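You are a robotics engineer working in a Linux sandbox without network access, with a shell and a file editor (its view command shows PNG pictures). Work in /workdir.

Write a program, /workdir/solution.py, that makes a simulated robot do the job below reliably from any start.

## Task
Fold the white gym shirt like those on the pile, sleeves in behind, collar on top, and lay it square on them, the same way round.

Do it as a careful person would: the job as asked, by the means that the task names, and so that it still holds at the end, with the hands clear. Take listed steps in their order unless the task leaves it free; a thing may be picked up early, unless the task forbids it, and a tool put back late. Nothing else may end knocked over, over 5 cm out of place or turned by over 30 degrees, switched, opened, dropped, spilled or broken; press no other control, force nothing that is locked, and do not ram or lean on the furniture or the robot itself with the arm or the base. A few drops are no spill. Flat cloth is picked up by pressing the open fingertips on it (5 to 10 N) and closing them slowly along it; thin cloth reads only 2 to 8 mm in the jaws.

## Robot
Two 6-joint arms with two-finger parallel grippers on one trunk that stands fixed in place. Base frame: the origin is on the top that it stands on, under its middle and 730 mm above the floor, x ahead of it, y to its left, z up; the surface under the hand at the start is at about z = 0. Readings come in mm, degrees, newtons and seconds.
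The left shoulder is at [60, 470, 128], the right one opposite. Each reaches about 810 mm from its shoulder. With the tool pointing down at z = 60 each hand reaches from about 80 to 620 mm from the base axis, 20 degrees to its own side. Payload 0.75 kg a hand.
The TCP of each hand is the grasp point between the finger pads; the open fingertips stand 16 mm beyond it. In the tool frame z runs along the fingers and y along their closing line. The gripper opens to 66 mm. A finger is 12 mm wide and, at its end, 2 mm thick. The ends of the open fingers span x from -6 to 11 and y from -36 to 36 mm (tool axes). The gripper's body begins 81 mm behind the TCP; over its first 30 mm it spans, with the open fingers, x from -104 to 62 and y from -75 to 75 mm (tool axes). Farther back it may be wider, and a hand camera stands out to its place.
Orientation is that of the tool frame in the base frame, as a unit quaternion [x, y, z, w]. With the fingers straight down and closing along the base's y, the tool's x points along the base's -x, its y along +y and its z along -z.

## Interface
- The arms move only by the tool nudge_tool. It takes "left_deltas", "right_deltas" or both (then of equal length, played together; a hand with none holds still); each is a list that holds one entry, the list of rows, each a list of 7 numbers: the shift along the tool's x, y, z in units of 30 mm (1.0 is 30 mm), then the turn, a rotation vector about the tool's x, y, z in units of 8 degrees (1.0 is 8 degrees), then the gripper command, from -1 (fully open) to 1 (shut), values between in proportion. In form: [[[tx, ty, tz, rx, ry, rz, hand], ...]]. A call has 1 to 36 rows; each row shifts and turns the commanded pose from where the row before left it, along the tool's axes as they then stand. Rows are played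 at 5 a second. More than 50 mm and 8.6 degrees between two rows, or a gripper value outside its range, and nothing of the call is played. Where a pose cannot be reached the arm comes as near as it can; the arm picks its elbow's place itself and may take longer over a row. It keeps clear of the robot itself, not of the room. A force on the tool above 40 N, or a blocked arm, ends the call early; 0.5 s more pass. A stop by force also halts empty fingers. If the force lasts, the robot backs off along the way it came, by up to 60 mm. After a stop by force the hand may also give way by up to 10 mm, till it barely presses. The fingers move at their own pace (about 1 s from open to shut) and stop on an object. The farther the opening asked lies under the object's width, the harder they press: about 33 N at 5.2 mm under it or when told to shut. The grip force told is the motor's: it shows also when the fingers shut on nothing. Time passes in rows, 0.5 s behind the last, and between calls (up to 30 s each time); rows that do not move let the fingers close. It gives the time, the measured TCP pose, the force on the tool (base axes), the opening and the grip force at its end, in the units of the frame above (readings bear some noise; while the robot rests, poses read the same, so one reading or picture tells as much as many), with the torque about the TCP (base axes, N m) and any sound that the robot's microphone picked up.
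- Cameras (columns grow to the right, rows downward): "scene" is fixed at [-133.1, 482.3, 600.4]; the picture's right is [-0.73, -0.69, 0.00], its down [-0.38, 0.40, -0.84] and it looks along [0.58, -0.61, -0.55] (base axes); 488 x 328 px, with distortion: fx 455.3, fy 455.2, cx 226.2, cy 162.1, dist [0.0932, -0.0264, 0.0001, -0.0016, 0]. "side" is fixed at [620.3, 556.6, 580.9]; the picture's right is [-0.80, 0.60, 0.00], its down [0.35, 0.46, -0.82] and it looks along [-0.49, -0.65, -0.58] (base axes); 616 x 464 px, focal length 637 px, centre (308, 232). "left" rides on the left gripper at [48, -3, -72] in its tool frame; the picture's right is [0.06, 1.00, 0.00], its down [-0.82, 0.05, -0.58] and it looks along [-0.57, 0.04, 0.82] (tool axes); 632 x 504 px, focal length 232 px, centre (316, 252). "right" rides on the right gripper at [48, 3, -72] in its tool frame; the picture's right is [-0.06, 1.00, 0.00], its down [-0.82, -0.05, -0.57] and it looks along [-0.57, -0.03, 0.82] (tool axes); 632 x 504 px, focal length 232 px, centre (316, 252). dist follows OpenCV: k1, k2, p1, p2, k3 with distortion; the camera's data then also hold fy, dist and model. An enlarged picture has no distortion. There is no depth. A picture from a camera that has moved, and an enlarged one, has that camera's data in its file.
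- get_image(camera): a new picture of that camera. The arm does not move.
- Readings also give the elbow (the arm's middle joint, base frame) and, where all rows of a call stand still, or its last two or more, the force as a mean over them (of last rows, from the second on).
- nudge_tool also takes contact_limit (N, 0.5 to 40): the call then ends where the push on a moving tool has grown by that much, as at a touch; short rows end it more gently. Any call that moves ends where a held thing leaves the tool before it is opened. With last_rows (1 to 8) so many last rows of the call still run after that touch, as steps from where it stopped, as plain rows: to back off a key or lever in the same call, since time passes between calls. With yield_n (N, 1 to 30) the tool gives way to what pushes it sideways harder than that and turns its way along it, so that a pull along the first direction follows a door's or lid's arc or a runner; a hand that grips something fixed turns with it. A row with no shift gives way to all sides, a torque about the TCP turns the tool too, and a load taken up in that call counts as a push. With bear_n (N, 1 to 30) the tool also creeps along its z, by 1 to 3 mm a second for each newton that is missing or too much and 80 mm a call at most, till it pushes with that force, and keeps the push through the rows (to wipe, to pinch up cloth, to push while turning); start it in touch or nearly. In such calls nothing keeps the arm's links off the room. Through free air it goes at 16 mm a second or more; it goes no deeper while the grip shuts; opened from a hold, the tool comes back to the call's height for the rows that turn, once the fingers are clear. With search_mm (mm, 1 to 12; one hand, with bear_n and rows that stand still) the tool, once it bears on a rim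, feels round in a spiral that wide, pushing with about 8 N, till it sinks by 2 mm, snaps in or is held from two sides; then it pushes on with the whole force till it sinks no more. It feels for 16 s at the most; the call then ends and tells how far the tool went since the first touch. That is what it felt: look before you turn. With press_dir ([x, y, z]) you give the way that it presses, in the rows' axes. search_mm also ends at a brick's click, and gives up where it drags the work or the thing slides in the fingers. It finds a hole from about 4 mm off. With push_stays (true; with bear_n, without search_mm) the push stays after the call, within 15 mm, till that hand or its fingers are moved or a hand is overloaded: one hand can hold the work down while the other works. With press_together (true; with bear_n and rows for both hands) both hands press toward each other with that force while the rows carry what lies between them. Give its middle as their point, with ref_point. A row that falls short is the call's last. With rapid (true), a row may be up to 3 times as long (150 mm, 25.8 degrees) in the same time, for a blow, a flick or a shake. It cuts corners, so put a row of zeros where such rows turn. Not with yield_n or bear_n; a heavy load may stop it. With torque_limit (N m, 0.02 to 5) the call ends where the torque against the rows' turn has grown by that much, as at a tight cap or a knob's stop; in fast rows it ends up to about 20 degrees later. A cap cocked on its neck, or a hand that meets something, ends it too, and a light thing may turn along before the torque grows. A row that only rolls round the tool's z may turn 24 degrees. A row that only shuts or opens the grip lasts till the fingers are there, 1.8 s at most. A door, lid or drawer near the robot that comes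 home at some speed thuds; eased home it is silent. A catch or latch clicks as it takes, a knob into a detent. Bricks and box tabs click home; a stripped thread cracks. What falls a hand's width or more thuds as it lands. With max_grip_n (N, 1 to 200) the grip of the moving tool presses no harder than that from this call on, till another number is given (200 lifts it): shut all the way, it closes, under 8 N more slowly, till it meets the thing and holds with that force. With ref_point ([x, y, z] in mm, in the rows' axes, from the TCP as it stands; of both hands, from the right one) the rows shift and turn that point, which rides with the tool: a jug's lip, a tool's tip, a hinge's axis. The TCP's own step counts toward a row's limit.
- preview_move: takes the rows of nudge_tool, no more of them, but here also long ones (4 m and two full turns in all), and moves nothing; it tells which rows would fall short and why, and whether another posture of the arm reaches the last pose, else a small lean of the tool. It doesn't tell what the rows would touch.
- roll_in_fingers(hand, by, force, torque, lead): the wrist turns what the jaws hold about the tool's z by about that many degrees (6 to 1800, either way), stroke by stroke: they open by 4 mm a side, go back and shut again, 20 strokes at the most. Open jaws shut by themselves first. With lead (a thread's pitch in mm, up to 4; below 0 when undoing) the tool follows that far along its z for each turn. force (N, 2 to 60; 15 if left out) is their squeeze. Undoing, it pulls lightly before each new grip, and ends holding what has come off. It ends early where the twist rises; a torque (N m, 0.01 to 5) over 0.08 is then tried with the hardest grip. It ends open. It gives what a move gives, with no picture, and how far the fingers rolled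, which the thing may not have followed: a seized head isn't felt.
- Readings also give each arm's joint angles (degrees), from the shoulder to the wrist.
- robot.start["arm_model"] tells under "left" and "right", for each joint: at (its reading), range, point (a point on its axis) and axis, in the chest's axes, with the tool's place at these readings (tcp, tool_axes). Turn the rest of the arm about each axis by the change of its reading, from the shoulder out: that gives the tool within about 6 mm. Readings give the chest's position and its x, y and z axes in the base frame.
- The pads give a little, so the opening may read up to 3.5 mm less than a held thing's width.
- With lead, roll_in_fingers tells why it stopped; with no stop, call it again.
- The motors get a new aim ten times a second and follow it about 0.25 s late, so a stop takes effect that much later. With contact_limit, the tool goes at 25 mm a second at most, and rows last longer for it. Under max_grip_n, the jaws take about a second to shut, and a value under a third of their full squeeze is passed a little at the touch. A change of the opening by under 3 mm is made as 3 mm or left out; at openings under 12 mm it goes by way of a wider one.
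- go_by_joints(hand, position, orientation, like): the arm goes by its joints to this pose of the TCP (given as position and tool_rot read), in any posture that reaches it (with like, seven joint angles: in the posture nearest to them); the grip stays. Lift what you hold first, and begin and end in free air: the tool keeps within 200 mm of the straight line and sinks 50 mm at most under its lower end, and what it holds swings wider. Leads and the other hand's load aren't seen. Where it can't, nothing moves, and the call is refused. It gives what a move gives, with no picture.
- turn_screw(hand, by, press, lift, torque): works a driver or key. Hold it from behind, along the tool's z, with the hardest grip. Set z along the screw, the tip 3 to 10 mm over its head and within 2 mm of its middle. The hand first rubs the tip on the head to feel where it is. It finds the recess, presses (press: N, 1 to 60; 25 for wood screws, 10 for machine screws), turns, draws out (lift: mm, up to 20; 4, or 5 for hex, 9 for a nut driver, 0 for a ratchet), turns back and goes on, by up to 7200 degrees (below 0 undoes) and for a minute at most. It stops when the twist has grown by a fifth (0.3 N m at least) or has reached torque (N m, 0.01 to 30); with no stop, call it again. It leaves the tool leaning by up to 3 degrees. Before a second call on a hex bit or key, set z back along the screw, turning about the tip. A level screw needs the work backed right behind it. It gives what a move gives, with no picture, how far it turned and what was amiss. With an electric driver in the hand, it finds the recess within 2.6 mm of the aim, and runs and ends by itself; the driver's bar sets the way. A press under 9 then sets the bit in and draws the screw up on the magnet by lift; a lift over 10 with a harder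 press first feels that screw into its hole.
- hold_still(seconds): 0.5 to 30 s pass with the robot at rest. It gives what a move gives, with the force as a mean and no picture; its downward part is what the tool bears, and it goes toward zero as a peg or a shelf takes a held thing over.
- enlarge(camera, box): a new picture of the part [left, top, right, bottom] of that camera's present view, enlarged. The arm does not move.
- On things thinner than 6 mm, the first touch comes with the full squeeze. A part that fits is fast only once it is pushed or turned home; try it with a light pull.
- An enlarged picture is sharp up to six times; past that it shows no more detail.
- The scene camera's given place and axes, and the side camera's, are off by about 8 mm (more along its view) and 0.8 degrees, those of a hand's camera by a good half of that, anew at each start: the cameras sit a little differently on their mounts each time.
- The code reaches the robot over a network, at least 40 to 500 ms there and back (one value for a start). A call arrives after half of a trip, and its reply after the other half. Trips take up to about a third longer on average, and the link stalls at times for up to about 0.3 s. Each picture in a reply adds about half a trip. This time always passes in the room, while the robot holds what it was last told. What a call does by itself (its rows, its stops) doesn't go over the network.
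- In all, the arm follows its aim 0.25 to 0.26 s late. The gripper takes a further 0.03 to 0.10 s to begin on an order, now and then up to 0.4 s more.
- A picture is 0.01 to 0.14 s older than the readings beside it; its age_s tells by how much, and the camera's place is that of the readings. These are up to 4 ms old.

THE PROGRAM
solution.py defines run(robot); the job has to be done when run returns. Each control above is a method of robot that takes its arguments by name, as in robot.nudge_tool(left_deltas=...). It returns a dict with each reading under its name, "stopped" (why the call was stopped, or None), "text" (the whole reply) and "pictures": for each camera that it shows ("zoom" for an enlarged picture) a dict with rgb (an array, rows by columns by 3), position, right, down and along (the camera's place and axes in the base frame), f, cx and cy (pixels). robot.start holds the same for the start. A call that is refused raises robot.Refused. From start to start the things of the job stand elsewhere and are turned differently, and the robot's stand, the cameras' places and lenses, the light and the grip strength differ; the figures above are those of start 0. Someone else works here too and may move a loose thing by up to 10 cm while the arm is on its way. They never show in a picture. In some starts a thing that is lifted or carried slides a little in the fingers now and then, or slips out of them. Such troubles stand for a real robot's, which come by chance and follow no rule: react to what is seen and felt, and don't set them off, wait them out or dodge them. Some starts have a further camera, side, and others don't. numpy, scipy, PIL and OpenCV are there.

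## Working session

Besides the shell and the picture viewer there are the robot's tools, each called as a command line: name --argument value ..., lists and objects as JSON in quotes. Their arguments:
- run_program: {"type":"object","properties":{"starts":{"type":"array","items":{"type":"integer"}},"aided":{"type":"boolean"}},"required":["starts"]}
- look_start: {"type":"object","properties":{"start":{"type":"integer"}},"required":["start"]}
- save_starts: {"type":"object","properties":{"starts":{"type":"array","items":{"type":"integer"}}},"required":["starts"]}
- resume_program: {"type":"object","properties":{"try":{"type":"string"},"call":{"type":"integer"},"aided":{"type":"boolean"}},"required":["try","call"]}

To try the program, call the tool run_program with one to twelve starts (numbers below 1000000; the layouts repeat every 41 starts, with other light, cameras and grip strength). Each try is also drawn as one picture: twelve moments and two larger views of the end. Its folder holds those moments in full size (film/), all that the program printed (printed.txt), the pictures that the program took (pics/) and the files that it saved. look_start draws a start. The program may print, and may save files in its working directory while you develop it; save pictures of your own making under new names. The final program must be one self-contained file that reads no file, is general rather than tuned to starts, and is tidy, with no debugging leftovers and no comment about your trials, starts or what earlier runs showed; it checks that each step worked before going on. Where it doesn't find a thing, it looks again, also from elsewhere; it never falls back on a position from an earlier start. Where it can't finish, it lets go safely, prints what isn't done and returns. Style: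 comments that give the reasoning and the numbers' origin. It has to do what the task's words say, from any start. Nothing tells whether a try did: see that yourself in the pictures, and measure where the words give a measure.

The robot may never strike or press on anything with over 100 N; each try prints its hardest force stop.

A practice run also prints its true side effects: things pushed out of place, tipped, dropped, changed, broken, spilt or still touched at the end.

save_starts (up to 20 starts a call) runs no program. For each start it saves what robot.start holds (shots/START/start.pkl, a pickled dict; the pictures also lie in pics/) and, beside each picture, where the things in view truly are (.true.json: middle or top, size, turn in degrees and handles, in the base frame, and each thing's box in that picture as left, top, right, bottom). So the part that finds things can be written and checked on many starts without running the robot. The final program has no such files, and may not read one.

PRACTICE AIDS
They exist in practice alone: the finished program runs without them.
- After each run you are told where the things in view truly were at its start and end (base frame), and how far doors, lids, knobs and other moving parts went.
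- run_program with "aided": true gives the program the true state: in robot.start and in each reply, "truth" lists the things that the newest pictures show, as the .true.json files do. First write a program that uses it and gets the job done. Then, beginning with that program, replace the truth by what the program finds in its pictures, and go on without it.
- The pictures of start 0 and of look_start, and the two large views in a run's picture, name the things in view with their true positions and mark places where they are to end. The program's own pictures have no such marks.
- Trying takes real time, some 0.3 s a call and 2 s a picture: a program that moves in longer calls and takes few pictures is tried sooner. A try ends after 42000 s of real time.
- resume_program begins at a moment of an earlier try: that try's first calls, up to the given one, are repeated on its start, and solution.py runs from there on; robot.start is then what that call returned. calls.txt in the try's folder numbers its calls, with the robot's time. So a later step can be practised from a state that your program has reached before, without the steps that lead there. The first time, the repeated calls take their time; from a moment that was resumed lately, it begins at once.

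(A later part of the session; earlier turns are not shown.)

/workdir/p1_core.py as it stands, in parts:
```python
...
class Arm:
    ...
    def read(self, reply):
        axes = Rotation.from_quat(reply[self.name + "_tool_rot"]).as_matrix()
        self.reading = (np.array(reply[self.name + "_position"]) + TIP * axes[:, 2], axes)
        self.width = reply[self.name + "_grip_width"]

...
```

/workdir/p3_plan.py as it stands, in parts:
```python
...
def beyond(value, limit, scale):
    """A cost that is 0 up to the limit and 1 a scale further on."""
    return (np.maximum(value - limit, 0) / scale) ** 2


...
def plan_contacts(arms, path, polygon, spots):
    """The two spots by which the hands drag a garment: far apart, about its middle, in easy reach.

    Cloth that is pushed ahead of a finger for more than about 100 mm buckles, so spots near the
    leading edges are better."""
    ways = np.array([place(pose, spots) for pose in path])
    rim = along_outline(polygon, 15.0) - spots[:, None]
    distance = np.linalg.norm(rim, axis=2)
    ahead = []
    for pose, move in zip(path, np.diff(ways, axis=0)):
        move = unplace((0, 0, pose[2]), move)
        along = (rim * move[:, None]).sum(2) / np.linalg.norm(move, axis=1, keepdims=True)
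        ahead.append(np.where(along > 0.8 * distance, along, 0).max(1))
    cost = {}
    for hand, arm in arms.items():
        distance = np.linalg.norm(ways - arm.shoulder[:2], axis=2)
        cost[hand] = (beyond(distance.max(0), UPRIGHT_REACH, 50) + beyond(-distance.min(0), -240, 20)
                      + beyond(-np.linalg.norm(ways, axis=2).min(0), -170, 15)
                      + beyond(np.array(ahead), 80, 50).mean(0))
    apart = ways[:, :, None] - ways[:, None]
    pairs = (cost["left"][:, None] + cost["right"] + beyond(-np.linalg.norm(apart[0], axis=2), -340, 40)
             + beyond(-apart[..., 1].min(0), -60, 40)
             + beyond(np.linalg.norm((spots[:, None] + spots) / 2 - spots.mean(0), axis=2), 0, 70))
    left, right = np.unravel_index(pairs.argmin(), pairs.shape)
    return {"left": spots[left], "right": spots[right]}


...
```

```bash
cd /workdir; cat p2_vision.py
```

```text
# ---------------------------------------------------------------- pictures

# The plan view covers all that the arms can reach: x0, y0, cell size, cells along x and y.
PLAN_X, PLAN_Y, CELL, PLAN_SHAPE = -60.0, -720.0, 4.0, (225, 360)
PLAN_POINTS = np.stack(np.meshgrid(PLAN_X + CELL * np.arange(PLAN_SHAPE[0]),
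                                   PLAN_Y + CELL * np.arange(PLAN_SHAPE[1]), indexing="ij"), -1)
CLOTH_Z = 2.0       # half the thickness of a shirt lying flat


def cell_of(points):
    index = np.round((np.asarray(points)[..., :2] - (PLAN_X, PLAN_Y)) / CELL).astype(int)
    return np.clip(index[..., 0], 0, PLAN_SHAPE[0] - 1), np.clip(index[..., 1], 0, PLAN_SHAPE[1] - 1)


def plan_mask(polygon):
    mask = np.zeros(PLAN_SHAPE, np.uint8)
    corners = (polygon - (PLAN_X, PLAN_Y))[:, ::-1] / CELL
    return cv2.fillPoly(mask, [np.round(corners * 16).astype(np.int32)], 1, shift=4) > 0


class View:
    """A hand camera's picture, sorted into white cloth, brown table top and the rest."""

    def __init__(self, picture, arm):
        self.arm = arm
        self.f, self.centre = picture["f"], np.array([picture["cx"], picture["cy"]])
        axes = np.c_[picture["right"], picture["down"], picture["along"]] @ arm.mount[1].T
        axes = Rotation.from_matrix(axes).as_matrix()
        self.angles = arm.angles(picture["position"] - axes @ arm.mount[0], axes)
        self._sort(picture["rgb"].astype(np.float32))

    def camera(self, errors=None):
        errors = self.arm.errors if errors is None else errors
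        return self.arm.camera(self.arm.links(self.angles + errors[:6])[2], errors)

    def pixels(self, points):
        """Columns and rows of base frame points; far off the picture for those behind it."""
        position, axes = self.camera()
        local = (points - position) @ axes
        return np.where(local[..., 2:] > 1, self.f * local[..., :2] / np.maximum(local[..., 2:], 1)
                        + self.centre - 0.5, -1e4).astype(np.float32)

    def sample(self, image, points):
        where = self.pixels(points)
        return cv2.remap(image.astype(np.float32), where[..., 0], where[..., 1], cv2.INTER_LINEAR)

    def plan(self, image, z):
        """An image of this view as it falls on the level z."""
        return self.sample(image, np.dstack([PLAN_POINTS, np.full(PLAN_SHAPE, z)]))

    def shows(self, points, z):
        """Which points on the level z are in the picture, not hidden and near enough to be sharp."""
        points = np.c_[points, np.full(len(points), z)]
        near = np.linalg.norm(points - self.camera()[0], axis=1) < 2.5 * self.f
        return near & (self.sample(self.clear, points[None])[0] > 0.9)

    def _sort(self, rgb):
        # Exposure and colour cast differ, so all is judged against the cloth's own white: the
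        # brightest part of what lies well within the arms' reach, which leaves out walls and floor.
        smooth = cv2.GaussianBlur(rgb, (0, 0), 1.0) + 3.0
        reach = at_height((0, 0), 0) + np.dstack([PLAN_POINTS[35:165:2, 65:295:2], np.zeros((65, 115))])
        seen = self.sample(smooth, reach).reshape(-1, 3)
        seen = seen[seen[:, 0] > 0]
        if len(seen) < 50:
            seen = smooth.reshape(-1, 3)
        least = seen.min(1)
        white = np.median(seen[least >= 0.8 * np.percentile(least, 99)], axis=0)
        self.light = smooth[..., 2] / white[2]
        warmth = smooth[..., 0] / white[0] / self.light
        # Against that white the wood has 1.5 to 2 times as much red as blue, the black robot and
        # shaded cloth about as much; the robot stays under a third of the brightness.
        self.cloth = (self.light > 0.45) & (warmth > 0.8) & (warmth < 1.2)
        self.table = ndimage.binary_opening((warmth > 1.27) & (self.light < 0.5)
                                            & (smooth[..., 0] > 0.13 * white[0]), np.ones((3, 3)))
        self.clear = ndimage.binary_erosion(ndimage.binary_closing(self.cloth | self.table, iterations=3),
                                            iterations=7)
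        # Glare turns the wood grey or white but never blue or green: that is some other thing.
        green = smooth[..., 1] / white[1] / (self.light * (1 + warmth) / 2)
        self.thing = ndimage.binary_opening(((warmth < 0.75) | (np.abs(green - 1) > 0.3))
                                            & (smooth / white > 0.2).any(2), np.ones((3, 3)))
        self._trace(cv2.GaussianBlur(rgb[..., 2], (0, 0), 0.7))

    def _trace(self, blue):
        """Finds, to a part of a pixel, the edges where cloth ends on bare table."""
        mask = self.cloth.astype(np.uint8)
        outlines = cv2.findContours(mask, cv2.RETR_EXTERNAL, cv2.CHAIN_APPROX_NONE)[0]
        points = np.vstack([np.zeros((0, 2), int)] + [c[::3, 0] for c in outlines if len(c) > 40])
        slope = np.gradient(cv2.GaussianBlur(mask.astype(np.float32), (0, 0), 2.0))
        out = -np.c_[slope[1][points[:, 1], points[:, 0]], slope[0][points[:, 1], points[:, 0]]]
        out /= np.linalg.norm(out, axis=1, keepdims=True) + 1e-9

        def across(image, offsets):
            where = points[:, None] + offsets[None, :, None] * out[:, None]
            return ndimage.map_coordinates(image, [where[..., 1], where[..., 0]], order=1)

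        offsets = np.arange(-3.0, 4.1, 0.5)
        profile = across(blue, offsets)
        low, high = profile[:, -3:].mean(1, keepdims=True), profile[:, :3].mean(1, keepdims=True)
        edge = offsets[0] - 0.25 + 0.5 * np.clip((profile - low) / np.maximum(high - low, 1), 0, 1).sum(1)
        good = (across(self.table.astype(np.float32), np.array([4.0, 6.0])).min(1) > 0.5) & (high > 1.5 * low)[:, 0]
        pixels = (points + edge[:, None] * out)[good] + 0.5
        self.rays = np.c_[(pixels - self.centre) / self.f, np.ones(len(pixels))]
        self.outward = np.c_[out[good] / self.f, np.zeros(len(pixels))]

    def edge_points(self, z, errors=None, rays=None):
        """The edges as they fall on the level z, and the mm that a pixel spans there."""
        position, axes = self.camera(errors)
        way = (self.rays if rays is None else rays) @ axes.T
        depth = (z - position[2]) / np.minimum(way[:, 2], -0.05)
        return position[:2] + way[:, :2] * depth[:, None], depth * np.linalg.norm(way, axis=1) / self.f


def votes(views, z):
    """Per cell of the plan, how many views show cloth and how many bare table on the level z."""
    return (sum(view.plan(view.cloth, z) for view in views), sum(view.plan(view.table, z) for view in views))


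def search(views, polygon, z, turns, near=None, radius=0.0, without=None):
    """The pose at which an outline best covers cloth with bare table round it, and that share."""
    cloth, table = votes(views, z)
    evidence = ((cloth - table) / np.maximum(cloth + table, 1)).astype(np.float32)
    if without is not None:
        evidence[without] = 0
    evidence = cv2.resize(evidence, None, fx=0.5, fy=0.5, interpolation=cv2.INTER_AREA)
    middle = (polygon.min(0) + polygon.max(0)) / 2
    half = int(np.linalg.norm(polygon - middle, axis=1).max() / (2 * CELL)) + 5
    padded = cv2.copyMakeBorder(evidence, half, half, half, half, cv2.BORDER_CONSTANT)
    where = PLAN_POINTS[:2 * evidence.shape[0]:2, :2 * evidence.shape[1]:2] + CELL / 2
    best = (-np.inf, None)
    for turn in turns:
        inside = np.zeros((2 * half + 1,) * 2, np.uint8)
        corners = place((0, 0, turn), polygon - middle)[:, ::-1] / (2 * CELL) + half
        cv2.fillPoly(inside, [np.round(corners).astype(np.int32)], 1)
        pattern = 2.0 * inside - cv2.dilate(inside, np.ones((9, 9), np.uint8))
        score = cv2.matchTemplate(padded, pattern.astype(np.float32), cv2.TM_CCORR) / np.abs(pattern).sum()
        if near is not None:
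            score[np.linalg.norm(where - near, axis=2) > radius] = -np.inf
        peak = np.unravel_index(score.argmax(), score.shape)
        if score[peak] > best[0]:
            best = (float(score[peak]), np.array([*place((*where[peak], turn), -middle), turn]))
    return best[1], best[0]


def fit_outline(views, outline, guess, spread, z, gates, bulge=0.0, about=None, calibrate=False):
    """Least squares of the edges in the views against outline(values), a polygon on the level z.

    The values are held to their guess by spread; bulge is the radius of the edges' rounding. With
    about, only the edges near that point count. With calibrate, the errors of the arms are found
    too. Returns the values and the share of the outline in view that edges bear out."""
    arms = list(dict.fromkeys(view.arm for view in views)) if calibrate else []
    size = len(guess)
    x = np.concatenate([guess] + [arm.errors for arm in arms]).astype(float)
    centre = np.r_[guess, np.zeros(12 * len(arms))]
    spread = np.concatenate([spread] + [ARM_SPREAD] * len(arms))

    def errors(x, view):
        return x[size + 12 * arms.index(view.arm):][:12] if arms else None

    def counted(points):
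        return True if about is None else np.linalg.norm(points - about, axis=1) < 100

    def sides(x):
        corners = outline(x[:size])
        run = np.roll(corners, -1, axis=0) - corners
        length = np.maximum(np.linalg.norm(run, axis=1), 1e-6)
        area = np.sum(corners[:, 0] * run[:, 1] - corners[:, 1] * run[:, 0])
        return corners, run, length, np.sign(area) * run[:, ::-1] * (1, -1) / length[:, None]

    for gate in gates:
        corners, run, length, normal = sides(x)
        matched = []
        for view in views:
            points, scale = view.edge_points(z, errors(x, view))
            out = view.edge_points(z, errors(x, view), view.rays + view.outward)[0] - points
            off = points[:, None] - corners
            off -= np.clip((off * run).sum(2) / length ** 2, 0, 1)[..., None] * run
            # An edge only matches a side that faces the same way.
            distance = np.linalg.norm(off, axis=2) + 1e3 * ((out @ normal.T <= 0) | (length < 1))
            keep = (distance.min(1) < 2 * gate) & (scale < 6) & counted(points)
            side = distance.argmin(1)[keep]
            # A slanting line of sight grazes a rounded edge and meets its middle level farther out.
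            position = view.camera(errors(x, view))[0]
            slant = ((points[keep] - position[:2]) * normal[side]).sum(1) / (position[2] - z)
            matched.append((view, view.rays[keep], side, scale[keep], bulge * (np.hypot(1, slant) - 1)))
        side, scale, graze = (np.concatenate([m[k] for m in matched]) for k in (2, 3, 4))

        def edges(x):
            return np.vstack([view.edge_points(z, errors(x, view), rays)[0] for view, rays, *_ in matched])

        def misfit(x, points):
            corners, _, _, normal = sides(x)
            return ((points - corners[side]) * normal[side]).sum(1) - graze

        points = edges(x)
        miss = misfit(x, points)
        slope = np.column_stack([(misfit(x + d, points if k < size else edges(x + d)) - miss) / 0.01
                                 for k, d in enumerate(0.01 * np.eye(len(x)))])
        # Neighbouring edge points share their errors, so each counts as good to 2 px and 2 mm only.
        weight = np.clip(1 - (miss / (2 * gate)) ** 2, 0, 1) ** 2 / (4 * scale ** 2 + 4)
        x = x - np.linalg.solve(slope.T @ (weight[:, None] * slope) + np.diag(spread ** -2.0),
                                slope.T @ (weight * miss) + (x - centre) / spread ** 2)
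    for k, arm in enumerate(arms):
        arm.errors = x[size + 12 * k:][:12]
    points = edges(x)
    rim = along_outline(outline(x[:size]), 10.0)
    shown = (sum(view.shows(rim, z) for view in views) > 0) & counted(rim)
    if not len(points) or shown.sum() < 5:
        return x[:size], 0.0
    return x[:size], float(np.mean(np.linalg.norm(rim[shown, None] - points, axis=2).min(1) < 1.5 * gates[-1]))


# How far the joints' zeros (degrees) and the camera's mount (mm, degrees) may be off: the wrist
# carries the 2 to 6 degrees that the robot's description gives, the large joints its few mm.
ARM_SPREAD = np.array([0.9, 0.5, 0.5, 2.2, 1.6, 1.9, 4.0, 4.0, 4.0, 0.4, 0.4, 0.4])

# The left half of a child's T-shirt, as a first guess that the pictures correct.
HEM, ARMPIT, CUFF_LOW, CUFF_HIGH, SHOULDER, NECK, COLLAR_TIP, NAPE_SIDE, NAPE = range(9)
T_SHIRT = np.array([(0, 166), (262, 166), (247, 204), (341, 263), (400, 162),
                    (438, 68), (451, 53), (438, 29), (435, 0)], float)


def mirrored(half):
    return np.vstack([half, half[-2::-1] * (1, -1)])


def survey_shirt(views):
    """Finds the open shirt's pose and outline, and the errors of both arms along with them."""
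    pose, cover = search(views, mirrored(T_SHIRT), CLOTH_Z, np.arange(-180, 180, 8))
    if cover < 0.3:
        return None
    # First the shirt keeps its shape while the cameras come into line; then its corners go free,
    # but for the hem's u and the nape's v, which define its frame.
    pose, _ = fit_outline(views, lambda p: place(p, mirrored(T_SHIRT)), pose, np.array([200.0, 200, 60]),
                          CLOTH_Z, (45, 35, 25, 15, 8), calibrate=True)
    spread = np.full(T_SHIRT.size, 6.0)
    spread[[0, -1]] = 1e-3
    values, borne = fit_outline(views, lambda p: place(p[:3], mirrored(p[3:].reshape(-1, 2))),
                                np.r_[pose, T_SHIRT.ravel()], np.r_[200, 200, 60, spread],
                                CLOTH_Z, (8, 5, 4, 3), calibrate=True)
    return (values[:3], values[3:].reshape(-1, 2)) if borne > 0.6 else None



def folded_outline(half, sides=(None, None), end=(0.0, 0.0)):
    """What is left of the shirt's outline after folding.

    sides holds, for its left and right, None or the fold's distances from the middle at hem and
    shoulder; end holds the u at which each side begins."""
    parts = []
    for side, first in zip(sides, end):
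        if side is None:
            parts.append(half)
            continue
        last = np.interp(side[1], half[[NECK, SHOULDER], 1], half[[NECK, SHOULDER], 0])
        parts.append(np.vstack([(first, np.interp(first, (0, last), side)), (last, side[1]), half[NECK:]]))
    return np.vstack([parts[0], parts[1][-2::-1] * (1, -1)])


def pile_outline(half, length, width):
    """A shirt folded to this size, about its middle."""
    top = half[COLLAR_TIP, 0]
    return folded_outline(half, [(width / 2,) * 2] * 2, (top - length,) * 2) - (top - length / 2, 0)


PILE_TOP = 42.0         # two folded shirts of eight to twelve layers each
PILE_RIM = 34.0         # the rounded rim of the upper one, which makes the pile's outline


def find_pile(views, half, near, radius, size=None, without=None):
    """The pose (middle, turn toward the collar) and the size of the pile's top shirt, or None."""
    # Unless it is known, a shirt folded in half and to a little over half its width is looked for.
    guess = (half[COLLAR_TIP, 0] / 2, 1.1 * half[HEM, 1]) if size is None else size
    pose, cover = search(views, pile_outline(half, *guess), PILE_RIM, np.arange(0, 180, 6), near, radius, without)
    if cover < 0.3:
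        return None
    # The neck's ribbing and opening make the collar's end the darker one.
    patch = np.stack(np.meshgrid(np.linspace(0.25, 0.37, 6) * guess[0], np.linspace(-30, 30, 12)), -1)
    darker = 0.0
    for view in views:
        ends = [np.dstack([place(pose, way * patch), np.full(patch.shape[:2], PILE_TOP)]) for way in (1, -1)]
        if min(view.sample(view.cloth, end).mean() for end in ends) > 0.7:
            darker += view.sample(view.light, ends[1]).mean() - view.sample(view.light, ends[0]).mean()
    pose[2] = wrap(pose[2] + (0 if darker > 0 else 180))
    give = 10.0 if size is None else 0.1
    values, borne = fit_outline(views, lambda p: place(p, pile_outline(half, *p[3:])), np.r_[pose, guess],
                                np.array([50, 50, 20, give, give]), PILE_RIM, (16, 10, 6, 5))
    return (values[:3], values[3:]) if borne > 0.4 else None


class Table:
    """Where the table's top is free, and how high all else has to be passed."""

    # The post at the origin and the two arms' feet, with their radii as the pictures show them.
    POST, FOOT = 55.0, 110.0
    THING = 80.0        # pictures from above give no heights: other things count as high as a basket
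    TALL = 600.0        # the post, and what lies past the table's edges, which may be a wall

    def __init__(self, views, shoulders):
        wood = votes(views, 0.0)[1] > 0.5
        labels, count = ndimage.label(ndimage.binary_opening(wood, np.ones((5, 5))))
        largest = labels == 1 + np.argmax(np.bincount(labels.ravel(), minlength=count + 2)[1:])
        corners = np.vstack([PLAN_POINTS[largest]] + [(PLAN_X, s[1]) for s in shoulders])
        self.top = plan_mask(cv2.convexHull(corners.astype(np.float32))[:, 0])
        self.fixed = np.where(self.top, 0.0, self.TALL)
        self.fixed[ndimage.binary_opening((sum(view.plan(view.thing, 0.0) for view in views) > 0.5) & ~wood,
                                          np.ones((3, 3)))] = self.THING
        self.fixed[np.linalg.norm(PLAN_POINTS, axis=2) < self.POST] = self.TALL
        for shoulder in shoulders:
            self.fixed[np.linalg.norm(PLAN_POINTS - shoulder[:2], axis=2) < self.FOOT] = self.THING
        self.set_pile(None)

    def set_pile(self, polygon):
        self.height = self.fixed if polygon is None else np.where(plan_mask(polygon), PILE_TOP, self.fixed)
        free = self.height == 0
        self.distance = CELL * (ndimage.distance_transform_edt(free) - ndimage.distance_transform_edt(~free))
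        self.height = ndimage.maximum_filter(self.height, 7)

    def room(self, points):
        """Distance to the nearest obstacle; below 0 inside one."""
        return self.distance[cell_of(points)]

    def headroom(self, tip, axes):
        """How far the gripper's body stays over the table and what stands on it."""
        body = tip + BODY @ axes.T
        return (body[:, 2] - self.height[cell_of(body)]).min()
```

```bash
cd /workdir; cat mock.py dev.py variants.py build.py rs.sh sv.py mk.sh; ls runs | tail -30; nproc; free -g
```

```text
# kinematic dry run of the job on surveyed layouts
import sys,pickle,time,io,contextlib
exec(''.join(open(f).read() for f in ('p1_core.py','p2_vision.py','p3_plan.py','p4_job.py')))
np.set_printoptions(precision=0,suppress=True,linewidth=200)
SV=pickle.load(open('v/survey.pkl','rb'))
import glob,json
for n in range(40):
    if n in SV: continue
    th={}
    for f in glob.glob(f'shots/{n}/pics/*.true.json'):
        for t in json.load(open(f))['things']: th[(t['name'],tuple(t['centre']))]=t
    t=[t for t in th.values() if 'neck' in t][0]; oc=np.array(t['own_corners'])[:,:2]; o=(oc[0]+oc[1])/2
    p=max((t for t in th.values() if t['name'].startswith('folded')),key=lambda t:t['centre'][2]); bk=[t for t in th.values() if 'basket' in t['name']][0]['centre']
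    top=plan_mask(np.array([(-60,-560),(735,-560),(735,660),(-60,660.)])); fx=np.where(top,0,600.)
    fx[plan_mask(np.array([(-100,-55),(100,-55),(100,55),(-100,55.)])+bk[:2])]=80; fx[np.linalg.norm(PLAN_POINTS,axis=2)<55]=600
    for y in (470,-470): fx[np.linalg.norm(PLAN_POINTS-(60,y),axis=2)<110]=80
    SV[n]=(np.r_[o,bearing((oc[2]+oc[3])/2-o)],T_SHIRT,np.r_[p['centre'][:2],p['yaw']+90],np.array([221,180.]),fx,top,None)
class Bot:
    def __init__(s,st):
        s.start=dict(st); s.p={h:(np.array(st[h+'_position'],float),Rotation.from_quat(st[h+'_tool_rot']).as_matrix()) for h in HANDS}; s.t=0; s.arms={h:Arm(h,st) for h in HANDS}; s.job=None
    def nudge_tool(s,**kw):
        rows={h:kw[h+'_deltas'][0] for h in HANDS if h+'_deltas' in kw}; n=len(next(iter(rows.values()))); assert n<=36 and all(len(r)==n for r in rows.values())
        sl={h:99 for h in HANDS}; gap=999; hg=999; head=999; post=999
        for k in range(n):
            for h,r in rows.items():
                r=np.array(r[k]); assert np.linalg.norm(r[:3])*30<=50 and np.linalg.norm(r[3:6])*8<=8.6,(h,k,r)
                p,R=s.p[h]; s.p[h]=(p+R@r[:3]*30,R@cv2.Rodrigues(np.radians(r[3:6]*8))[0])
            T={h:(s.p[h][0]+16*s.p[h][1][:,2],s.p[h][1]) for h in HANDS}
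            for h in rows:
                sl[h]=min(sl[h],s.arms[h].slack(*T[h]))
                if hasattr(s.job,'table'): head=min(head,s.job.table.headroom(*T[h]))
                post=min(post,np.linalg.norm(s.arms[h].spine(T[h])[:,:2],axis=1).min())
            gap=min(gap,np.linalg.norm(s.arms['left'].spine(T['left'])[:,None]-s.arms['right'].spine(T['right']),axis=2).min()); hg=min(hg,hand_gap(T['left'],T['right']))
        s.t+=n*.2+.8
        bad=min(sl.values())<0 or gap<170 or hg<0 or head<10 or post<110
        if bad or V: print('   %s call rows %d slack %.0f %.0f gap %.0f handgap %.0f head %.0f post %.0f t=%.0f'%('!!' if bad else '  ',n,sl['left'],sl['right'],gap,hg,head,post,s.t))
        if 'bear_n' in kw:
            for h in rows: p,R=s.p[h]; s.p[h]=(p+R[:,2]*(p[2]+16*R[2,2]-2)/-R[2,2],R)
        o={'stopped':None,'text':''}
        for h in HANDS: o.update({h+'_position':s.p[h][0],h+'_tool_rot':Rotation.from_matrix(s.p[h][1]).as_quat(),h+'_grip_width':3.})
        return o
def survey(self):
    for stop in SURVEY: self.rig.travel({h: (np.array(tip, float), tool(yaw, lean), OPEN) for h, (tip, yaw, lean) in stop.items()})
    self.pose,self.half,self.pile,self.size,fixed,top,_=SV[s]
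    self.table=Table.__new__(Table); self.table.fixed=fixed; self.table.top=top; self.table.set_pile(place(self.pile, pile_outline(self.half, *self.size)))
Job.survey=survey; Job.snap=lambda self,h:[]; Job.measure=lambda *a:True; Job.dev=lambda *a:None; Job.offset=lambda *a:np.zeros(2)
_pp=plan_path
def plan_path(table,polygon,a,b):
    p=_pp(table,polygon,a,b); print('   room',np.array([table.room(place(q,along_outline(polygon,10))).min() for q in p])[::2]); return p
V=len(sys.argv)>2 and sys.argv[2]=='v'
ns={}; exec(open('variants.py').read(),ns); P0=dict(P)
for s in (map(int,sys.argv[1].split(',')) if len(sys.argv)>1 else range(40)):
    P.update(P0); P.update(ns.get('ALL',{})); P.update(ns['VAR'].get(s,{})); print('==',s); b=Bot(pickle.load(open(f'shots/{s}/start.pkl','rb'))); t=time.process_time(); run(b); print('cpu %.1f sim %.0f'%(time.process_time()-t,b.t))

# ---------------------------------------------------------------- DEV ONLY
import pickle, time, contextlib, traceback
np.set_printoptions(precision=1, suppress=True, linewidth=200)
class Spy:
    def __init__(s, robot):
        s._r = robot; s.start = robot.start; s.Refused = robot.Refused; s.n = 0; s.pics = []; s.t = 0; s.w0 = time.time(); s.truth = robot.start.get('truth')
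    def __getattr__(s, name):
        if name == 'job': raise AttributeError
        def call(**kw):
            w = time.time(); r = getattr(s._r, name)(**kw); s.n += 1
            if r.get('truth'): s.truth = r['truth']
            if name in ('get_image', 'enlarge'):
                p = next(iter(r['pictures'].values())); j = getattr(s, 'job', None)
                s.pics.append((s.n, kw['camera'], dict(p, rgb=cv2.imencode('.png', p['rgb'])[1]), {k: np.copy(getattr(j, k)) if k != 'sides' else list(j.sides) for k in ('pose', 'sides', 'end', 'pile', 'size', 'half') if hasattr(j, k)}, [t for t in s.truth or [] if 'neck' in t]))
                t = s.pics[-1][-1]
                print('  #%d pic %s' % (s.n, kw['camera']), *([np.array(t[0]['own_corners']).round().astype(int).tolist(), t[0]['neck'], t[0].get('top_z')] if t and kw['camera'] == 'right' else [])); return r
            hs = [h for h in HANDS if h + '_deltas' in kw]
            print('  #%d %s rows=%d %s t=%.1f (+%.1f) wall=%.0f' % (s.n, name, len(kw[hs[0] + '_deltas'][0]) if hs else 0,
                  {k: v for k, v in kw.items() if 'deltas' not in k}, r.get('t', 0), r.get('t', 0) - s.t, time.time() - s.w0),
                  *[l for l in r['text'].split('\n') if l.split(':')[0] not in r or l.startswith('stopped')])
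            s.t = r.get('t', s.t); s.last = r
            return r
        return call
_call0 = Rig._call
def _call(self, told, options):
    ok = _call0(self, told, options); r = self.robot.last
    for h in told:
        a = self.arms[h]
        print('      %s tip %s err %s rot %s F %s w %.1f' % (h[0], a.pose[0], a.reading[0] - told[h][-1][0], turn_vector(a.reading[1] @ told[h][-1][1].T), np.array(r[h + '_ft_force']), a.width))
    return ok
Rig._call = _call
_run = run
def run(robot):
    with open('log.txt', 'w', buffering=1) as f, contextlib.redirect_stdout(f):
        spy = Spy(robot)
        try: _run(spy)
        except Exception: traceback.print_exc(file=f)
        pickle.dump((robot.start, {h: a.errors for h, a in spy.job.arms.items()}, spy.pics), open('views.pkl', 'wb'))
        print('END t=%.0f wall=%.0f' % (spy.t, time.time() - spy.w0))
VAR={0:{}, 2:dict(cbite=22,cjaws=36,lift=70), 4:dict(crise=0.5,lift=105), 5:dict(crise=0.95,pin=38), 7:dict(cin=32,dragn=2.), 8:dict(crows=10,dragjaws=30), 13:dict(cbite=36,cjaws=46,skim=75),
 14:dict(croll=0,pin=24,gap=55), 15:dict(croll=40,clow=34,proll=20), 12:dict(crise=0.35,crows=14,drows=9), 16:dict(cin=12,lift=60,skim=56), 33:dict(cin=28,cbite=34,cjaws=50,crise=0.6,pout=18,gap=45)}
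# usage: build.py  -> solution.py = parts + dev + variants from variants.py
import pickle
ns={}; exec(open('variants.py').read(),ns)
keys={}
for s,v in ns['VAR'].items():
    d=pickle.load(open(f'shots/{s}/start.pkl','rb')); keys[(d['left_position'][0],d['right_position'][1])]=v
src=''.join(open(f).read() for f in ('p1_core.py','p2_vision.py','p3_plan.py','p4_job.py','dev.py'))
src+=f'''
VAR={keys!r}
_run2=run
def run(robot):
    P.update({ns.get('ALL',{})!r}); P.update(VAR.get((robot.start['left_position'][0],robot.start['right_position'][1]),{{}})); print(VAR.get((robot.start['left_position'][0],robot.start['right_position'][1])))
    _run2(robot)
'''
open('solution.py','w').write(src); print(list(ns['VAR']))
#!/bin/sh
# rs.sh RUN starts... : summary of logs
r=$1; shift
for s in "$@"; do echo "== $s"; grep -E "PINCH|stopped|short|reach|measure|END|Trace|Error|Not done" runs/${r}_start$s/log.txt | sed -e 's/measure.*->//' -e "s/nudge_tool.*wall=[0-9]*//" -e "s/; the commanded.*//" -e "s/'//g" -e 's/  */ /g' | cut -c1-130 | tr '\n' '|'; echo; done
# sv.py run start 'n1,n2,..' cols width [crop]   -> v/show.png by call number; start may be a list a+b
import sys,pickle,cv2,numpy as np
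from mont import mont
run=sys.argv[1]; ims=[]
for s in sys.argv[2].split('+'):
    st,err,pics=pickle.load(open(f'runs/{run}_start{s}/views.pkl','rb'))
    sel=sys.argv[3].split(',')
    for q in sel:
        if q[0] in 'lrsc' and not q[0].isdigit():
            cam={'l':'left','r':'right','s':'side','c':'scene'}[q[0]]; L=[p for p in pics if p[1]==cam]
            got=eval('L[%s]'%q[1:]) if ':' in q else [L[int(q[1:])]] if -len(L)<=int(q[1:])<len(L) else []
        else: got=[p for p in pics if p[0]==int(q)]
        for n,cam,p,_,_ in got:
            im=cv2.imdecode(p['rgb'],1)[...,::-1].copy()
            if len(sys.argv)>6 and cam in('left','right'): x0,y0,x1,y1=map(int,sys.argv[6].split(',')); im=im[y0:y1,x0:x1].copy()
            cv2.putText(im,f'{s}:{n}{cam[0]}',(3,18),0,0.6,(0,0,255),2); ims.append(im)
cv2.imwrite('v/show.png',mont(ims,int(sys.argv[4]),int(sys.argv[5])))
#!/bin/bash
cat "$@" > /workdir/solution.py
010_start20
010_start4
010_start5
010_start7
010_start8
010_start9
011_start0
011_start1
011_start13
011_start15
011_start19
011_start2
011_start20
011_start4
011_start5
011_start7
011_start8
011_start9
012_start0
012_start1
012_start12
012_start13
012_start14
012_start15
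012_start16
012_start33
012_start4
012_start5
012_start7
012_start9
2
               total        used        free      shared  buff/cache   available
Mem:               3           0           3           0           0           3
Swap:              0           0           0
```

View /workdir/start0/pics/000_scene.png

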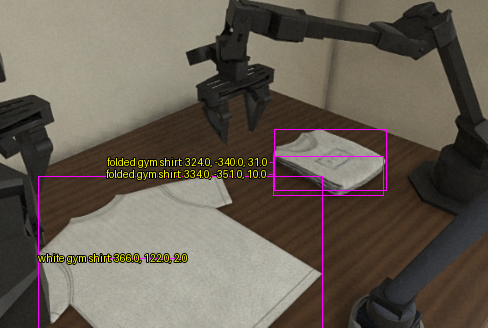

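View /workdir/start0/pics/000_side.png

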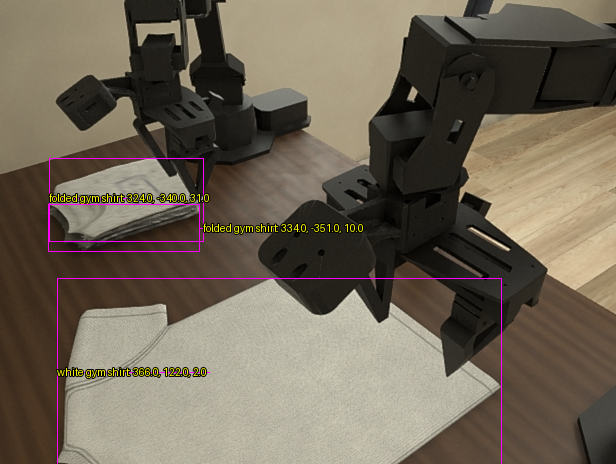

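```bash
cd /workdir; python3 - <<'E'
s=open('p3_plan.py').read()
s=s.replace("beyond(-np.linalg.norm(ways, axis=2).min(0), -170, 15)","beyond(-np.linalg.norm(ways, axis=2).min(0), -175, 3)")
open('p3_plan.py','w').write(s)
E
time python3 mock.py 0,2,4,5,7,8,13,14,15,12,16,33 2>&1 | cut -c1-200
```

```text
== 0
   room [ 80.  68.  60.  60.  64.  61.  40.  36.  48.  74.  93. 106.]
slide [135. 120.   1.] -> [ 340. -112.   90.] {'left': array([390., 105.]), 'right': array([ 35., -53.])} 23
fold left [564. 218.   2.] [322. 218.  14.] yaw -90 lean 10 roll 35 slack 9 head 43 gap 140
fold right [472. -94.   2.] [396. -94.  14.] yaw 90 lean 10 roll 35 slack 15 head 43 gap 140
PINCH 0 42 {'left': 3.0, 'right': 3.0}
fold left [116. 218.   2.] [358. 218.  14.] yaw 90 lean 0 roll 35 slack 24 head 50 gap 101
fold right [208. -94.   2.] [284. -94.  14.] yaw -90 lean 0 roll 35 slack 26 head 50 gap 101
PINCH 0 42 {'left': 3.0, 'right': 3.0}
   room [128. 116. 100.  92.  85.  89. 104. 102.  82.  77.  80.  94.]
slide [ 340. -112.   90.] -> [588.   0. 180.] {'left': array([406.,   0.]), 'right': array([85.,  0.])} 23
fold left [180.  72.   2.] [534.  72.  26.] yaw 90 lean 20 roll 0 slack 11 head 72 gap 15
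fold right [180. -72.   2.] [534. -72.  26.] yaw -90 lean 20 roll 0 slack 11 head 72 gap 15
PINCH 0 40 {'right': 3.0, 'left': 3.0}
   room [152. 128.  99.  70.  45.  32.  23.  28.  34.  36.  36.  36.]
slide [136.   0.   0.] -> [ 244. -336.   -3.] 23
PINCH 0 40 {'right': 3.0}
cpu 3.6 sim 130
== 2
   room [96. 93. 72. 48. 36. 28. 39. 44. 63. 72. 72.]
slide [145. 110.   2.] -> [ 340. -112.   90.] {'left': array([390., 105.]), 'right': array([ 35., -53.])} 22
fold left [564. 218.   2.] [322. 218.  14.] yaw -90 lean 10 roll 35 slack 9 head 43 gap 140
fold right [472. -94.   2.] [396. -94.  14.] yaw 90 lean 10 roll 35 slack 15 head 43 gap 140
PINCH 0 42 {'left': 3.0, 'right': 3.0}
fold left [116. 218.   2.] [358. 218.  14.] yaw 90 lean 0 roll 35 slack 24 head 50 gap 101
fold right [208. -94.   2.] [284. -94.  14.] yaw -90 lean 0 roll 35 slack 27 head 50 gap 101
PINCH 0 42 {'left': 3.0, 'right': 3.0}
   room [ 68.  52.  38.  54.  79. 100. 115. 102.  82.  77.  80.  84.]
slide [ 340. -112.   90.] -> [588.   0. 180.] {'left': array([406.,   0.]), 'right': array([85.,  0.])} 23
fold left [174.  72.   2.] [540.  72.  26.] yaw 90 lean 20 roll 0 slack 8 head 72 gap 15
fold right [174. -72.   2.] [540. -72.  26.] yaw -90 lean 20 roll 0 slack 8 head 30 gap 15
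PINCH 0 36 {'right': 3.0, 'left': 3.0}
   room [108.  76.  56.  34.  28.  28.  32.  32.]
slide [136.   0.   0.] -> [ 138. -266.   -2.] 16
PINCH 0 40 {'right': 3.0}
cpu 3.6 sim 128
== 4
   room [ 92. 104.  82.  72.  57.  45.  38.  36.  40.  59.  75.  84.  68.]
slide [195. 140.  -8.] -> [ 340. -112.   90.] {'left': array([390., 105.]), 'right': array([ 35., -26.])} 25
fold left [564. 218.   2.] [322. 218.  14.] yaw -90 lean 10 roll 35 slack 9 head 43 gap 140
fold right [472. -94.   2.] [396. -94.  14.] yaw 90 lean 10 roll 35 slack 15 head 43 gap 140
PINCH 0 42 {'left': 3.0, 'right': 3.0}
fold left [116. 218.   2.] [358. 218.  14.] yaw 90 lean 0 roll 35 slack 24 head 50 gap 101
fold right [208. -94.   2.] [284. -94.  14.] yaw -90 lean 0 roll 35 slack 26 head 50 gap 101
PINCH 0 42 {'left': 3.0, 'right': 3.0}
   room [ 76.  61.  51.  44.  43.  65.  88. 102.  82.  77.  80.  88.]
slide [ 340. -112.   90.] -> [588.   0. 180.] {'left': array([406.,   0.]), 'right': array([85.,  0.])} 23
fold left [180.  72.   2.] [534.  72.  26.] yaw 90 lean 20 roll 0 slack 12 head 72 gap 15
fold right [180. -72.   2.] [534. -72.  26.] yaw -90 lean 20 roll 0 slack 11 head 58 gap 15
PINCH 0 40 {'right': 3.0, 'left': 3.0}
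   room [112.  85.  59.  40.  39.  32.  36.  40.  40.  38.  32.]
slide [136.   0.   0.] -> [ 196. -274.   -8.] 21
PINCH 0 40 {'right': 3.0}
cpu 3.5 sim 131
== 5
   room [84. 64. 40. 36. 36. 40. 52. 60. 69. 76. 76. 80.]
slide [206. 100.  -2.] -> [ 340. -112.   90.] {'left': array([390., 105.]), 'right': array([35.,  0.])} 23
fold left [564. 218.   2.] [322. 218.  14.] yaw -90 lean 10 roll 35 slack 9 head 43 gap 140
fold right [472. -94.   2.] [396. -94.  14.] yaw 90 lean 10 roll 35 slack 15 head 43 gap 140
PINCH 0 42 {'left': 3.0, 'right': 3.0}
fold left [116. 218.   2.] [358. 218.  14.] yaw 90 lean 0 roll 35 slack 24 head 50 gap 101
fold right [208. -94.   2.] [284. -94.  14.] yaw -90 lean 0 roll 35 slack 26 head 50 gap 101
PINCH 0 42 {'left': 3.0, 'right': 3.0}
   room [ 80.  84.  92. 108. 117. 122. 126. 102.  82.  77.  80.  94.]
slide [ 340. -112.   90.] -> [588.   0. 180.] {'left': array([406.,   0.]), 'right': array([85.,  0.])} 23
fold left [180.  72.   2.] [534.  72.  26.] yaw 90 lean 20 roll 0 slack 11 head 72 gap 15
fold right [180. -72.   2.] [534. -72.  26.] yaw -90 lean 20 roll 0 slack 11 head 72 gap 15
PINCH 0 40 {'right': 3.0, 'left': 3.0}
   room [152. 132. 112.  96.  76.  49.  29.  20.  18.  24.  28.  32.  32.]
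slide [136.   0.   0.] -> [ 251. -363.   -6.] 26
PINCH 0 48 {'right': 3.0}
cpu 3.5 sim 131
== 7
   room [96. 88. 71. 52. 47. 50. 41. 40. 53. 79. 91. 80.]
slide [148.  94.   1.] -> [ 340. -112.   90.] {'left': array([390., 105.]), 'right': array([ 35., -26.])} 23
fold left [564. 218.   2.] [322. 218.  14.] yaw -90 lean 10 roll 35 slack 9 head 43 gap 140
fold right [472. -94.   2.] [396. -94.  14.] yaw 90 lean 10 roll 35 slack 15 head 43 gap 140
PINCH 0 42 {'left': 3.0, 'right': 3.0}
fold left [116. 218.   2.] [358. 218.  14.] yaw 90 lean 0 roll 35 slack 24 head 50 gap 101
fold right [208. -94.   2.] [284. -94.  14.] yaw -90 lean 0 roll 35 slack 26 head 50 gap 101
PINCH 0 42 {'left': 3.0, 'right': 3.0}
   room [ 82.  77.  77.  82.  89. 106. 125. 102.  82.  77.  80.  94.]
slide [ 340. -112.   90.] -> [588.   0. 180.] {'left': array([406.,   0.]), 'right': array([85.,  0.])} 23
fold left [178.  60.   2.] [536.  60.  26.] yaw 75 lean 35 roll 0 slack 6 head 46 gap 18
fold right [178. -60.   2.] [536. -60.  26.] yaw -90 lean 20 roll 0 slack 5 head 72 gap 18
PINCH 0 40 {'right': 3.0, 'left': 3.0}
   room [147. 129. 109.  89.  68.  47.  26.  24.  20.  20.  27.  30.  32.  28.]
slide [136.   0.   0.] -> [ 218. -288.  -25.] 28
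PINCH 0 40 {'right': 3.0}
cpu 3.6 sim 132
== 8
   room [92. 80. 80. 63. 43. 32. 40. 53. 79. 88. 92.]
slide [147.  66.   8.] -> [ 340. -112.   90.] {'left': array([360., 158.]), 'right': array([ 35., -26.])} 21
fold left [564. 218.   2.] [322. 218.  14.] yaw -90 lean 10 roll 35 slack 9 head 43 gap 140
fold right [472. -94.   2.] [396. -94.  14.] yaw 90 lean 10 roll 35 slack 15 head 43 gap 140
PINCH 0 42 {'left': 3.0, 'right': 3.0}
fold left [116. 218.   2.] [358. 218.  14.] yaw 90 lean 0 roll 35 slack 24 head 50 gap 101
fold right [208. -94.   2.] [284. -94.  14.] yaw -90 lean 0 roll 35 slack 27 head 50 gap 101
PINCH 0 42 {'left': 3.0, 'right': 3.0}
   room [ 92.  76.  56.  50.  68.  91. 113. 102.  82.  77.  80.  94.]
slide [ 340. -112.   90.] -> [588.   0. 180.] {'left': array([406.,   0.]), 'right': array([85.,  0.])} 23
fold left [180.  72.   2.] [534.  72.  26.] yaw 90 lean 20 roll 0 slack 11 head 72 gap 15
fold right [180. -72.   2.] [534. -72.  26.] yaw -90 lean 20 roll 0 slack 11 head 72 gap 15
PINCH 0 40 {'right': 3.0, 'left': 3.0}
   room [116.  82.  57.  36.  40.  40.  34.]
slide [136.   0.   0.] -> [ 198. -339.   17.] 14
PINCH 0 40 {'right': 3.0}
cpu 4.0 sim 127
== 13
   room [ 92.  91.  86.  74.  57.  36.  32.  44.  68.  91. 103.]
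slide [142.  50.   6.] -> [ 340. -112.   90.] {'left': array([360., 158.]), 'right': array([35.,  0.])} 22
fold left [564. 218.   2.] [322. 218.  14.] yaw -90 lean 10 roll 35 slack 9 head 43 gap 140
fold right [472. -94.   2.] [396. -94.  14.] yaw 90 lean 10 roll 35 slack 15 head 43 gap 140
PINCH 0 42 {'left': 3.0, 'right': 3.0}
fold left [116. 218.   2.] [358. 218.  14.] yaw 90 lean 0 roll 35 slack 24 head 50 gap 101
fold right [208. -94.   2.] [284. -94.  14.] yaw -90 lean 0 roll 35 slack 26 head 50 gap 101
PINCH 0 42 {'left': 3.0, 'right': 3.0}
   room [128. 132. 136. 144. 141. 148. 126. 102.  82.  77.  80.  94.]
slide [ 340. -112.   90.] -> [588.   0. 180.] {'left': array([406.,   0.]), 'right': array([85.,  0.])} 23
fold left [188.  72.   2.] [526.  72.  26.] yaw 90 lean 20 roll 0 slack 15 head 72 gap 15
fold right [188. -72.   2.] [526. -72.  26.] yaw -90 lean 20 roll 0 slack 15 head 72 gap 15
PINCH 0 46 {'right': 3.0, 'left': 3.0}
   room [152. 136. 120. 108.  96.  70.  48.  38.  30.  30.  32.  36.  36.  33.]
slide [136.   0.   0.] -> [ 215. -377.   -8.] 27
PINCH 0 40 {'right': 3.0}
cpu 4.2 sim 131
== 14
   room [40. 60. 56. 36. 20. 20. 25. 31. 29. 20. 36. 40. 20.]
slide [115. 135.  -8.] -> [ 340. -104.   90.] {'left': array([362., 132.]), 'right': array([35., 26.])} 25
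   !! call rows 12 slack 34 24 gap 269 handgap 87 head -380 post 92 t=22
   !! call rows 3 slack 32 20 gap 337 handgap 208 head -391 post 94 t=23
   !! call rows 5 slack 32 20 gap 337 handgap 208 head 73 post 98 t=25
   !! call rows 24 slack 21 19 gap 340 handgap 172 head 57 post 104 t=31
fold left [565. 228.   2.] [322. 228.  14.] yaw -90 lean 10 roll 35 slack 8 head 43 gap 141
fold right [473. -86.   2.] [396. -86.  14.] yaw 90 lean 10 roll 18 slack 23 head 33 gap 141
PINCH 0 42 {'left': 3.0, 'right': 3.0}
fold left [115. 228.   2.] [358. 228.  14.] yaw 90 lean 0 roll 35 slack 22 head 50 gap 103
fold right [207. -86.   2.] [284. -86.  14.] yaw -90 lean 0 roll 35 slack 25 head 50 gap 103
PINCH 0 42 {'left': 3.0, 'right': 3.0}
   room [ 20.  14.  34.  68. 100. 122. 136. 135. 122.  95.  64.  32.]
slide [ 340. -104.   90.] -> [588.   0. 180.] {'left': array([408.,   0.]), 'right': array([110.,   0.])} 23
fold left [178.  73.   2.] [531.  73.  26.] yaw 90 lean 20 roll 0 slack 14 head 72 gap 16
fold right [178. -73.   2.] [531. -73.  26.] yaw -90 lean 20 roll 0 slack 14 head 30 gap 16
PINCH 0 40 {'right': 3.0, 'left': 3.0}
   room [67. 54. 62. 52.]
slide [131.  -0.   0.] -> [ 186. -267.   23.] 8
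PINCH 0 34 {'right': 3.0}
cpu 4.7 sim 128
== 15
   !! call rows 10 slack 22 -4 gap 302 handgap 144 head 999 post 320 t=3
   room [20. 40. 44. 44. 44. 52. 51. 31. 22. 24. 41. 56. 64.]
slide [ 89. 174.  -7.] -> [ 340. -112.   90.] {'left': array([390.,  79.]), 'right': array([65.,  0.])} 25
   !! call rows 12 slack 34 26 gap 264 handgap 83 head -389 post 88 t=22
   !! call rows 3 slack 32 20 gap 334 handgap 204 head -399 post 90 t=24
   !! call rows 5 slack 32 20 gap 334 handgap 204 head 67 post 95 t=25
   !! call rows 24 slack 28 19 gap 313 handgap 166 head 66 post 109 t=31
fold left [564. 218.   2.] [322. 218.  14.] yaw -90 lean 10 roll 35 slack 9 head 43 gap 140
fold right [472. -94.   2.] [396. -94.  14.] yaw 90 lean 10 roll 35 slack 15 head 41 gap 140
PINCH 0 42 {'left': 3.0, 'right': 3.0}
fold left [116. 218.   2.] [358. 218.  14.] yaw 90 lean 0 roll 35 slack 24 head 50 gap 101
fold right [208. -94.   2.] [284. -94.  14.] yaw -90 lean 0 roll 35 slack 26 head 50 gap 101
PINCH 0 42 {'left': 3.0, 'right': 3.0}
   room [64. 63. 54. 38. 28. 45. 68. 86. 86. 80. 80. 84.]
slide [ 340. -112.   90.] -> [588.   0. 180.] {'left': array([406.,   0.]), 'right': array([85.,  0.])} 23
fold left [180.  72.   2.] [534.  72.  34.] yaw 90 lean 20 roll 0 slack 10 head 72 gap 15
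fold right [180. -72.   2.] [534. -72.  34.] yaw -90 lean 20 roll 0 slack 10 head 72 gap 15
PINCH 0 40 {'right': 3.0, 'left': 3.0}
   room [84. 48. 28. 20. 28. 36. 36. 33.]
slide [136.   0.   0.] -> [ 254. -311.   16.] 15
PINCH 0 40 {'right': 3.0}
cpu 4.2 sim 131
== 12
   room [69. 58. 37. 24. 31. 43. 47. 40. 32.]
slide [156.  90.  21.] -> [ 340. -104.   90.] {'left': array([390.,  26.]), 'right': array([ 35., -26.])} 18
fold left [564. 227.   2.] [323. 227.  14.] yaw -90 lean 10 roll 35 slack 8 head 43 gap 140
fold right [472. -86.   2.] [397. -86.  14.] yaw 90 lean 10 roll 18 slack 23 head 33 gap 140
PINCH 0 42 {'left': 3.0, 'right': 3.0}
fold left [116. 227.   2.] [357. 227.  14.] yaw 90 lean 0 roll 35 slack 22 head 50 gap 102
fold right [208. -86.   2.] [283. -86.  14.] yaw -90 lean 0 roll 35 slack 26 head 34 gap 102
PINCH 0 42 {'left': 3.0, 'right': 3.0}
   room [ 24.  28.  22.  26.  54.  79.  97. 105. 102.  85.  68.  36.]
slide [ 340. -104.   90.] -> [588.   0. 180.] {'left': array([406.,   0.]), 'right': array([85.,  0.])} 23
fold left [180.  73.   2.] [532.  73.  26.] yaw 90 lean 20 roll 0 slack 13 head 72 gap 17
fold right [180. -73.   2.] [532. -73.  26.] yaw -90 lean 20 roll 0 slack 13 head 30 gap 17
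PINCH 0 40 {'right': 3.0, 'left': 3.0}
   room [41. 38. 32. 41. 46. 40. 36.]
slide [134.   0.   0.] -> [ 187. -245.    9.] 13
PINCH 0 40 {'right': 3.0}
cpu 3.8 sim 124
== 16
   room [31. 71. 72. 52. 44. 40. 29. 32. 34. 48. 52. 40.]
slide [124.  64.   1.] -> [ 340. -112.   90.] {'left': array([390., 105.]), 'right': array([35., 26.])} 23
fold left [564. 218.   2.] [322. 218.  14.] yaw -90 lean 10 roll 35 slack 9 head 43 gap 139
fold right [472. -94.   2.] [396. -94.  14.] yaw 90 lean 10 roll 18 slack 24 head 33 gap 139
PINCH 0 42 {'left': 3.0, 'right': 3.0}
fold left [116. 218.   2.] [358. 218.  14.] yaw 90 lean 0 roll 35 slack 24 head 50 gap 101
fold right [208. -94.   2.] [284. -94.  14.] yaw -90 lean 0 roll 35 slack 27 head 34 gap 101
PINCH 0 42 {'left': 3.0, 'right': 3.0}
   room [ 40.  40.  30.  27.  49.  76.  96. 107.  93.  84.  80.  60.]
slide [ 340. -112.   90.] -> [588.   0. 180.] {'left': array([406.,   0.]), 'right': array([85.,  0.])} 23
fold left [183.  80.   2.] [531.  80.  26.] yaw 90 lean 20 roll 0 slack 14 head 72 gap 31
fold right [183. -80.   2.] [531. -80.  26.] yaw -90 lean 20 roll 0 slack 14 head 30 gap 31
PINCH 0 40 {'right': 3.0, 'left': 3.0}
   room [63. 37. 20. 24. 29. 30.]
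slide [136.   0.   0.] -> [ 201. -278.   13.] 12
PINCH 0 40 {'right': 3.0}
cpu 3.6 sim 128
== 33
   room [12. 29. 52. 61. 66. 68. 59. 43. 23. 24. 41. 64. 76. 84.]
slide [110. 168. -16.] -> [ 340. -112.   90.] {'left': array([390., 105.]), 'right': array([65.,  0.])} 27
   !! call rows 13 slack 13 24 gap 255 handgap 72 head 106 post 103 t=22
   !! call rows 3 slack 21 20 gap 303 handgap 207 head 74 post 106 t=24
fold left [564. 218.   2.] [322. 218.  14.] yaw -90 lean 10 roll 35 slack 9 head 43 gap 140
fold right [472. -94.   2.] [396. -94.  14.] yaw 90 lean 10 roll 35 slack 15 head 43 gap 140
PINCH 0 42 {'left': 3.0, 'right': 3.0}
fold left [116. 218.   2.] [358. 218.  14.] yaw 90 lean 0 roll 35 slack 24 head 50 gap 101
fold right [208. -94.   2.] [284. -94.  14.] yaw -90 lean 0 roll 35 slack 27 head 50 gap 101
PINCH 0 42 {'left': 3.0, 'right': 3.0}
   room [ 84.  71.  52.  36.  43.  68.  88. 102.  82.  77.  80.  94.]
slide [ 340. -112.   90.] -> [588.   0. 180.] {'left': array([406.,   0.]), 'right': array([85.,  0.])} 23
fold left [184.  64.   2.] [530.  64.  26.] yaw 90 lean 20 roll 0 slack 11 head 72 gap 26
fold right [184. -64.   2.] [530. -64.  26.] yaw -75 lean 35 roll 0 slack 11 head 46 gap 26
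PINCH 0 50 {'right': 3.0, 'left': 3.0}
   room [104.  68.  40.  23.  24.  34.  40.  44.]
slide [136.  -0.   0.] -> [ 218. -308.    9.] 15
PINCH 0 48 {'right': 3.0}
cpu 3.7 sim 132
real	0m46.960s
user	0m46.177s
sys	0m0.931s
```

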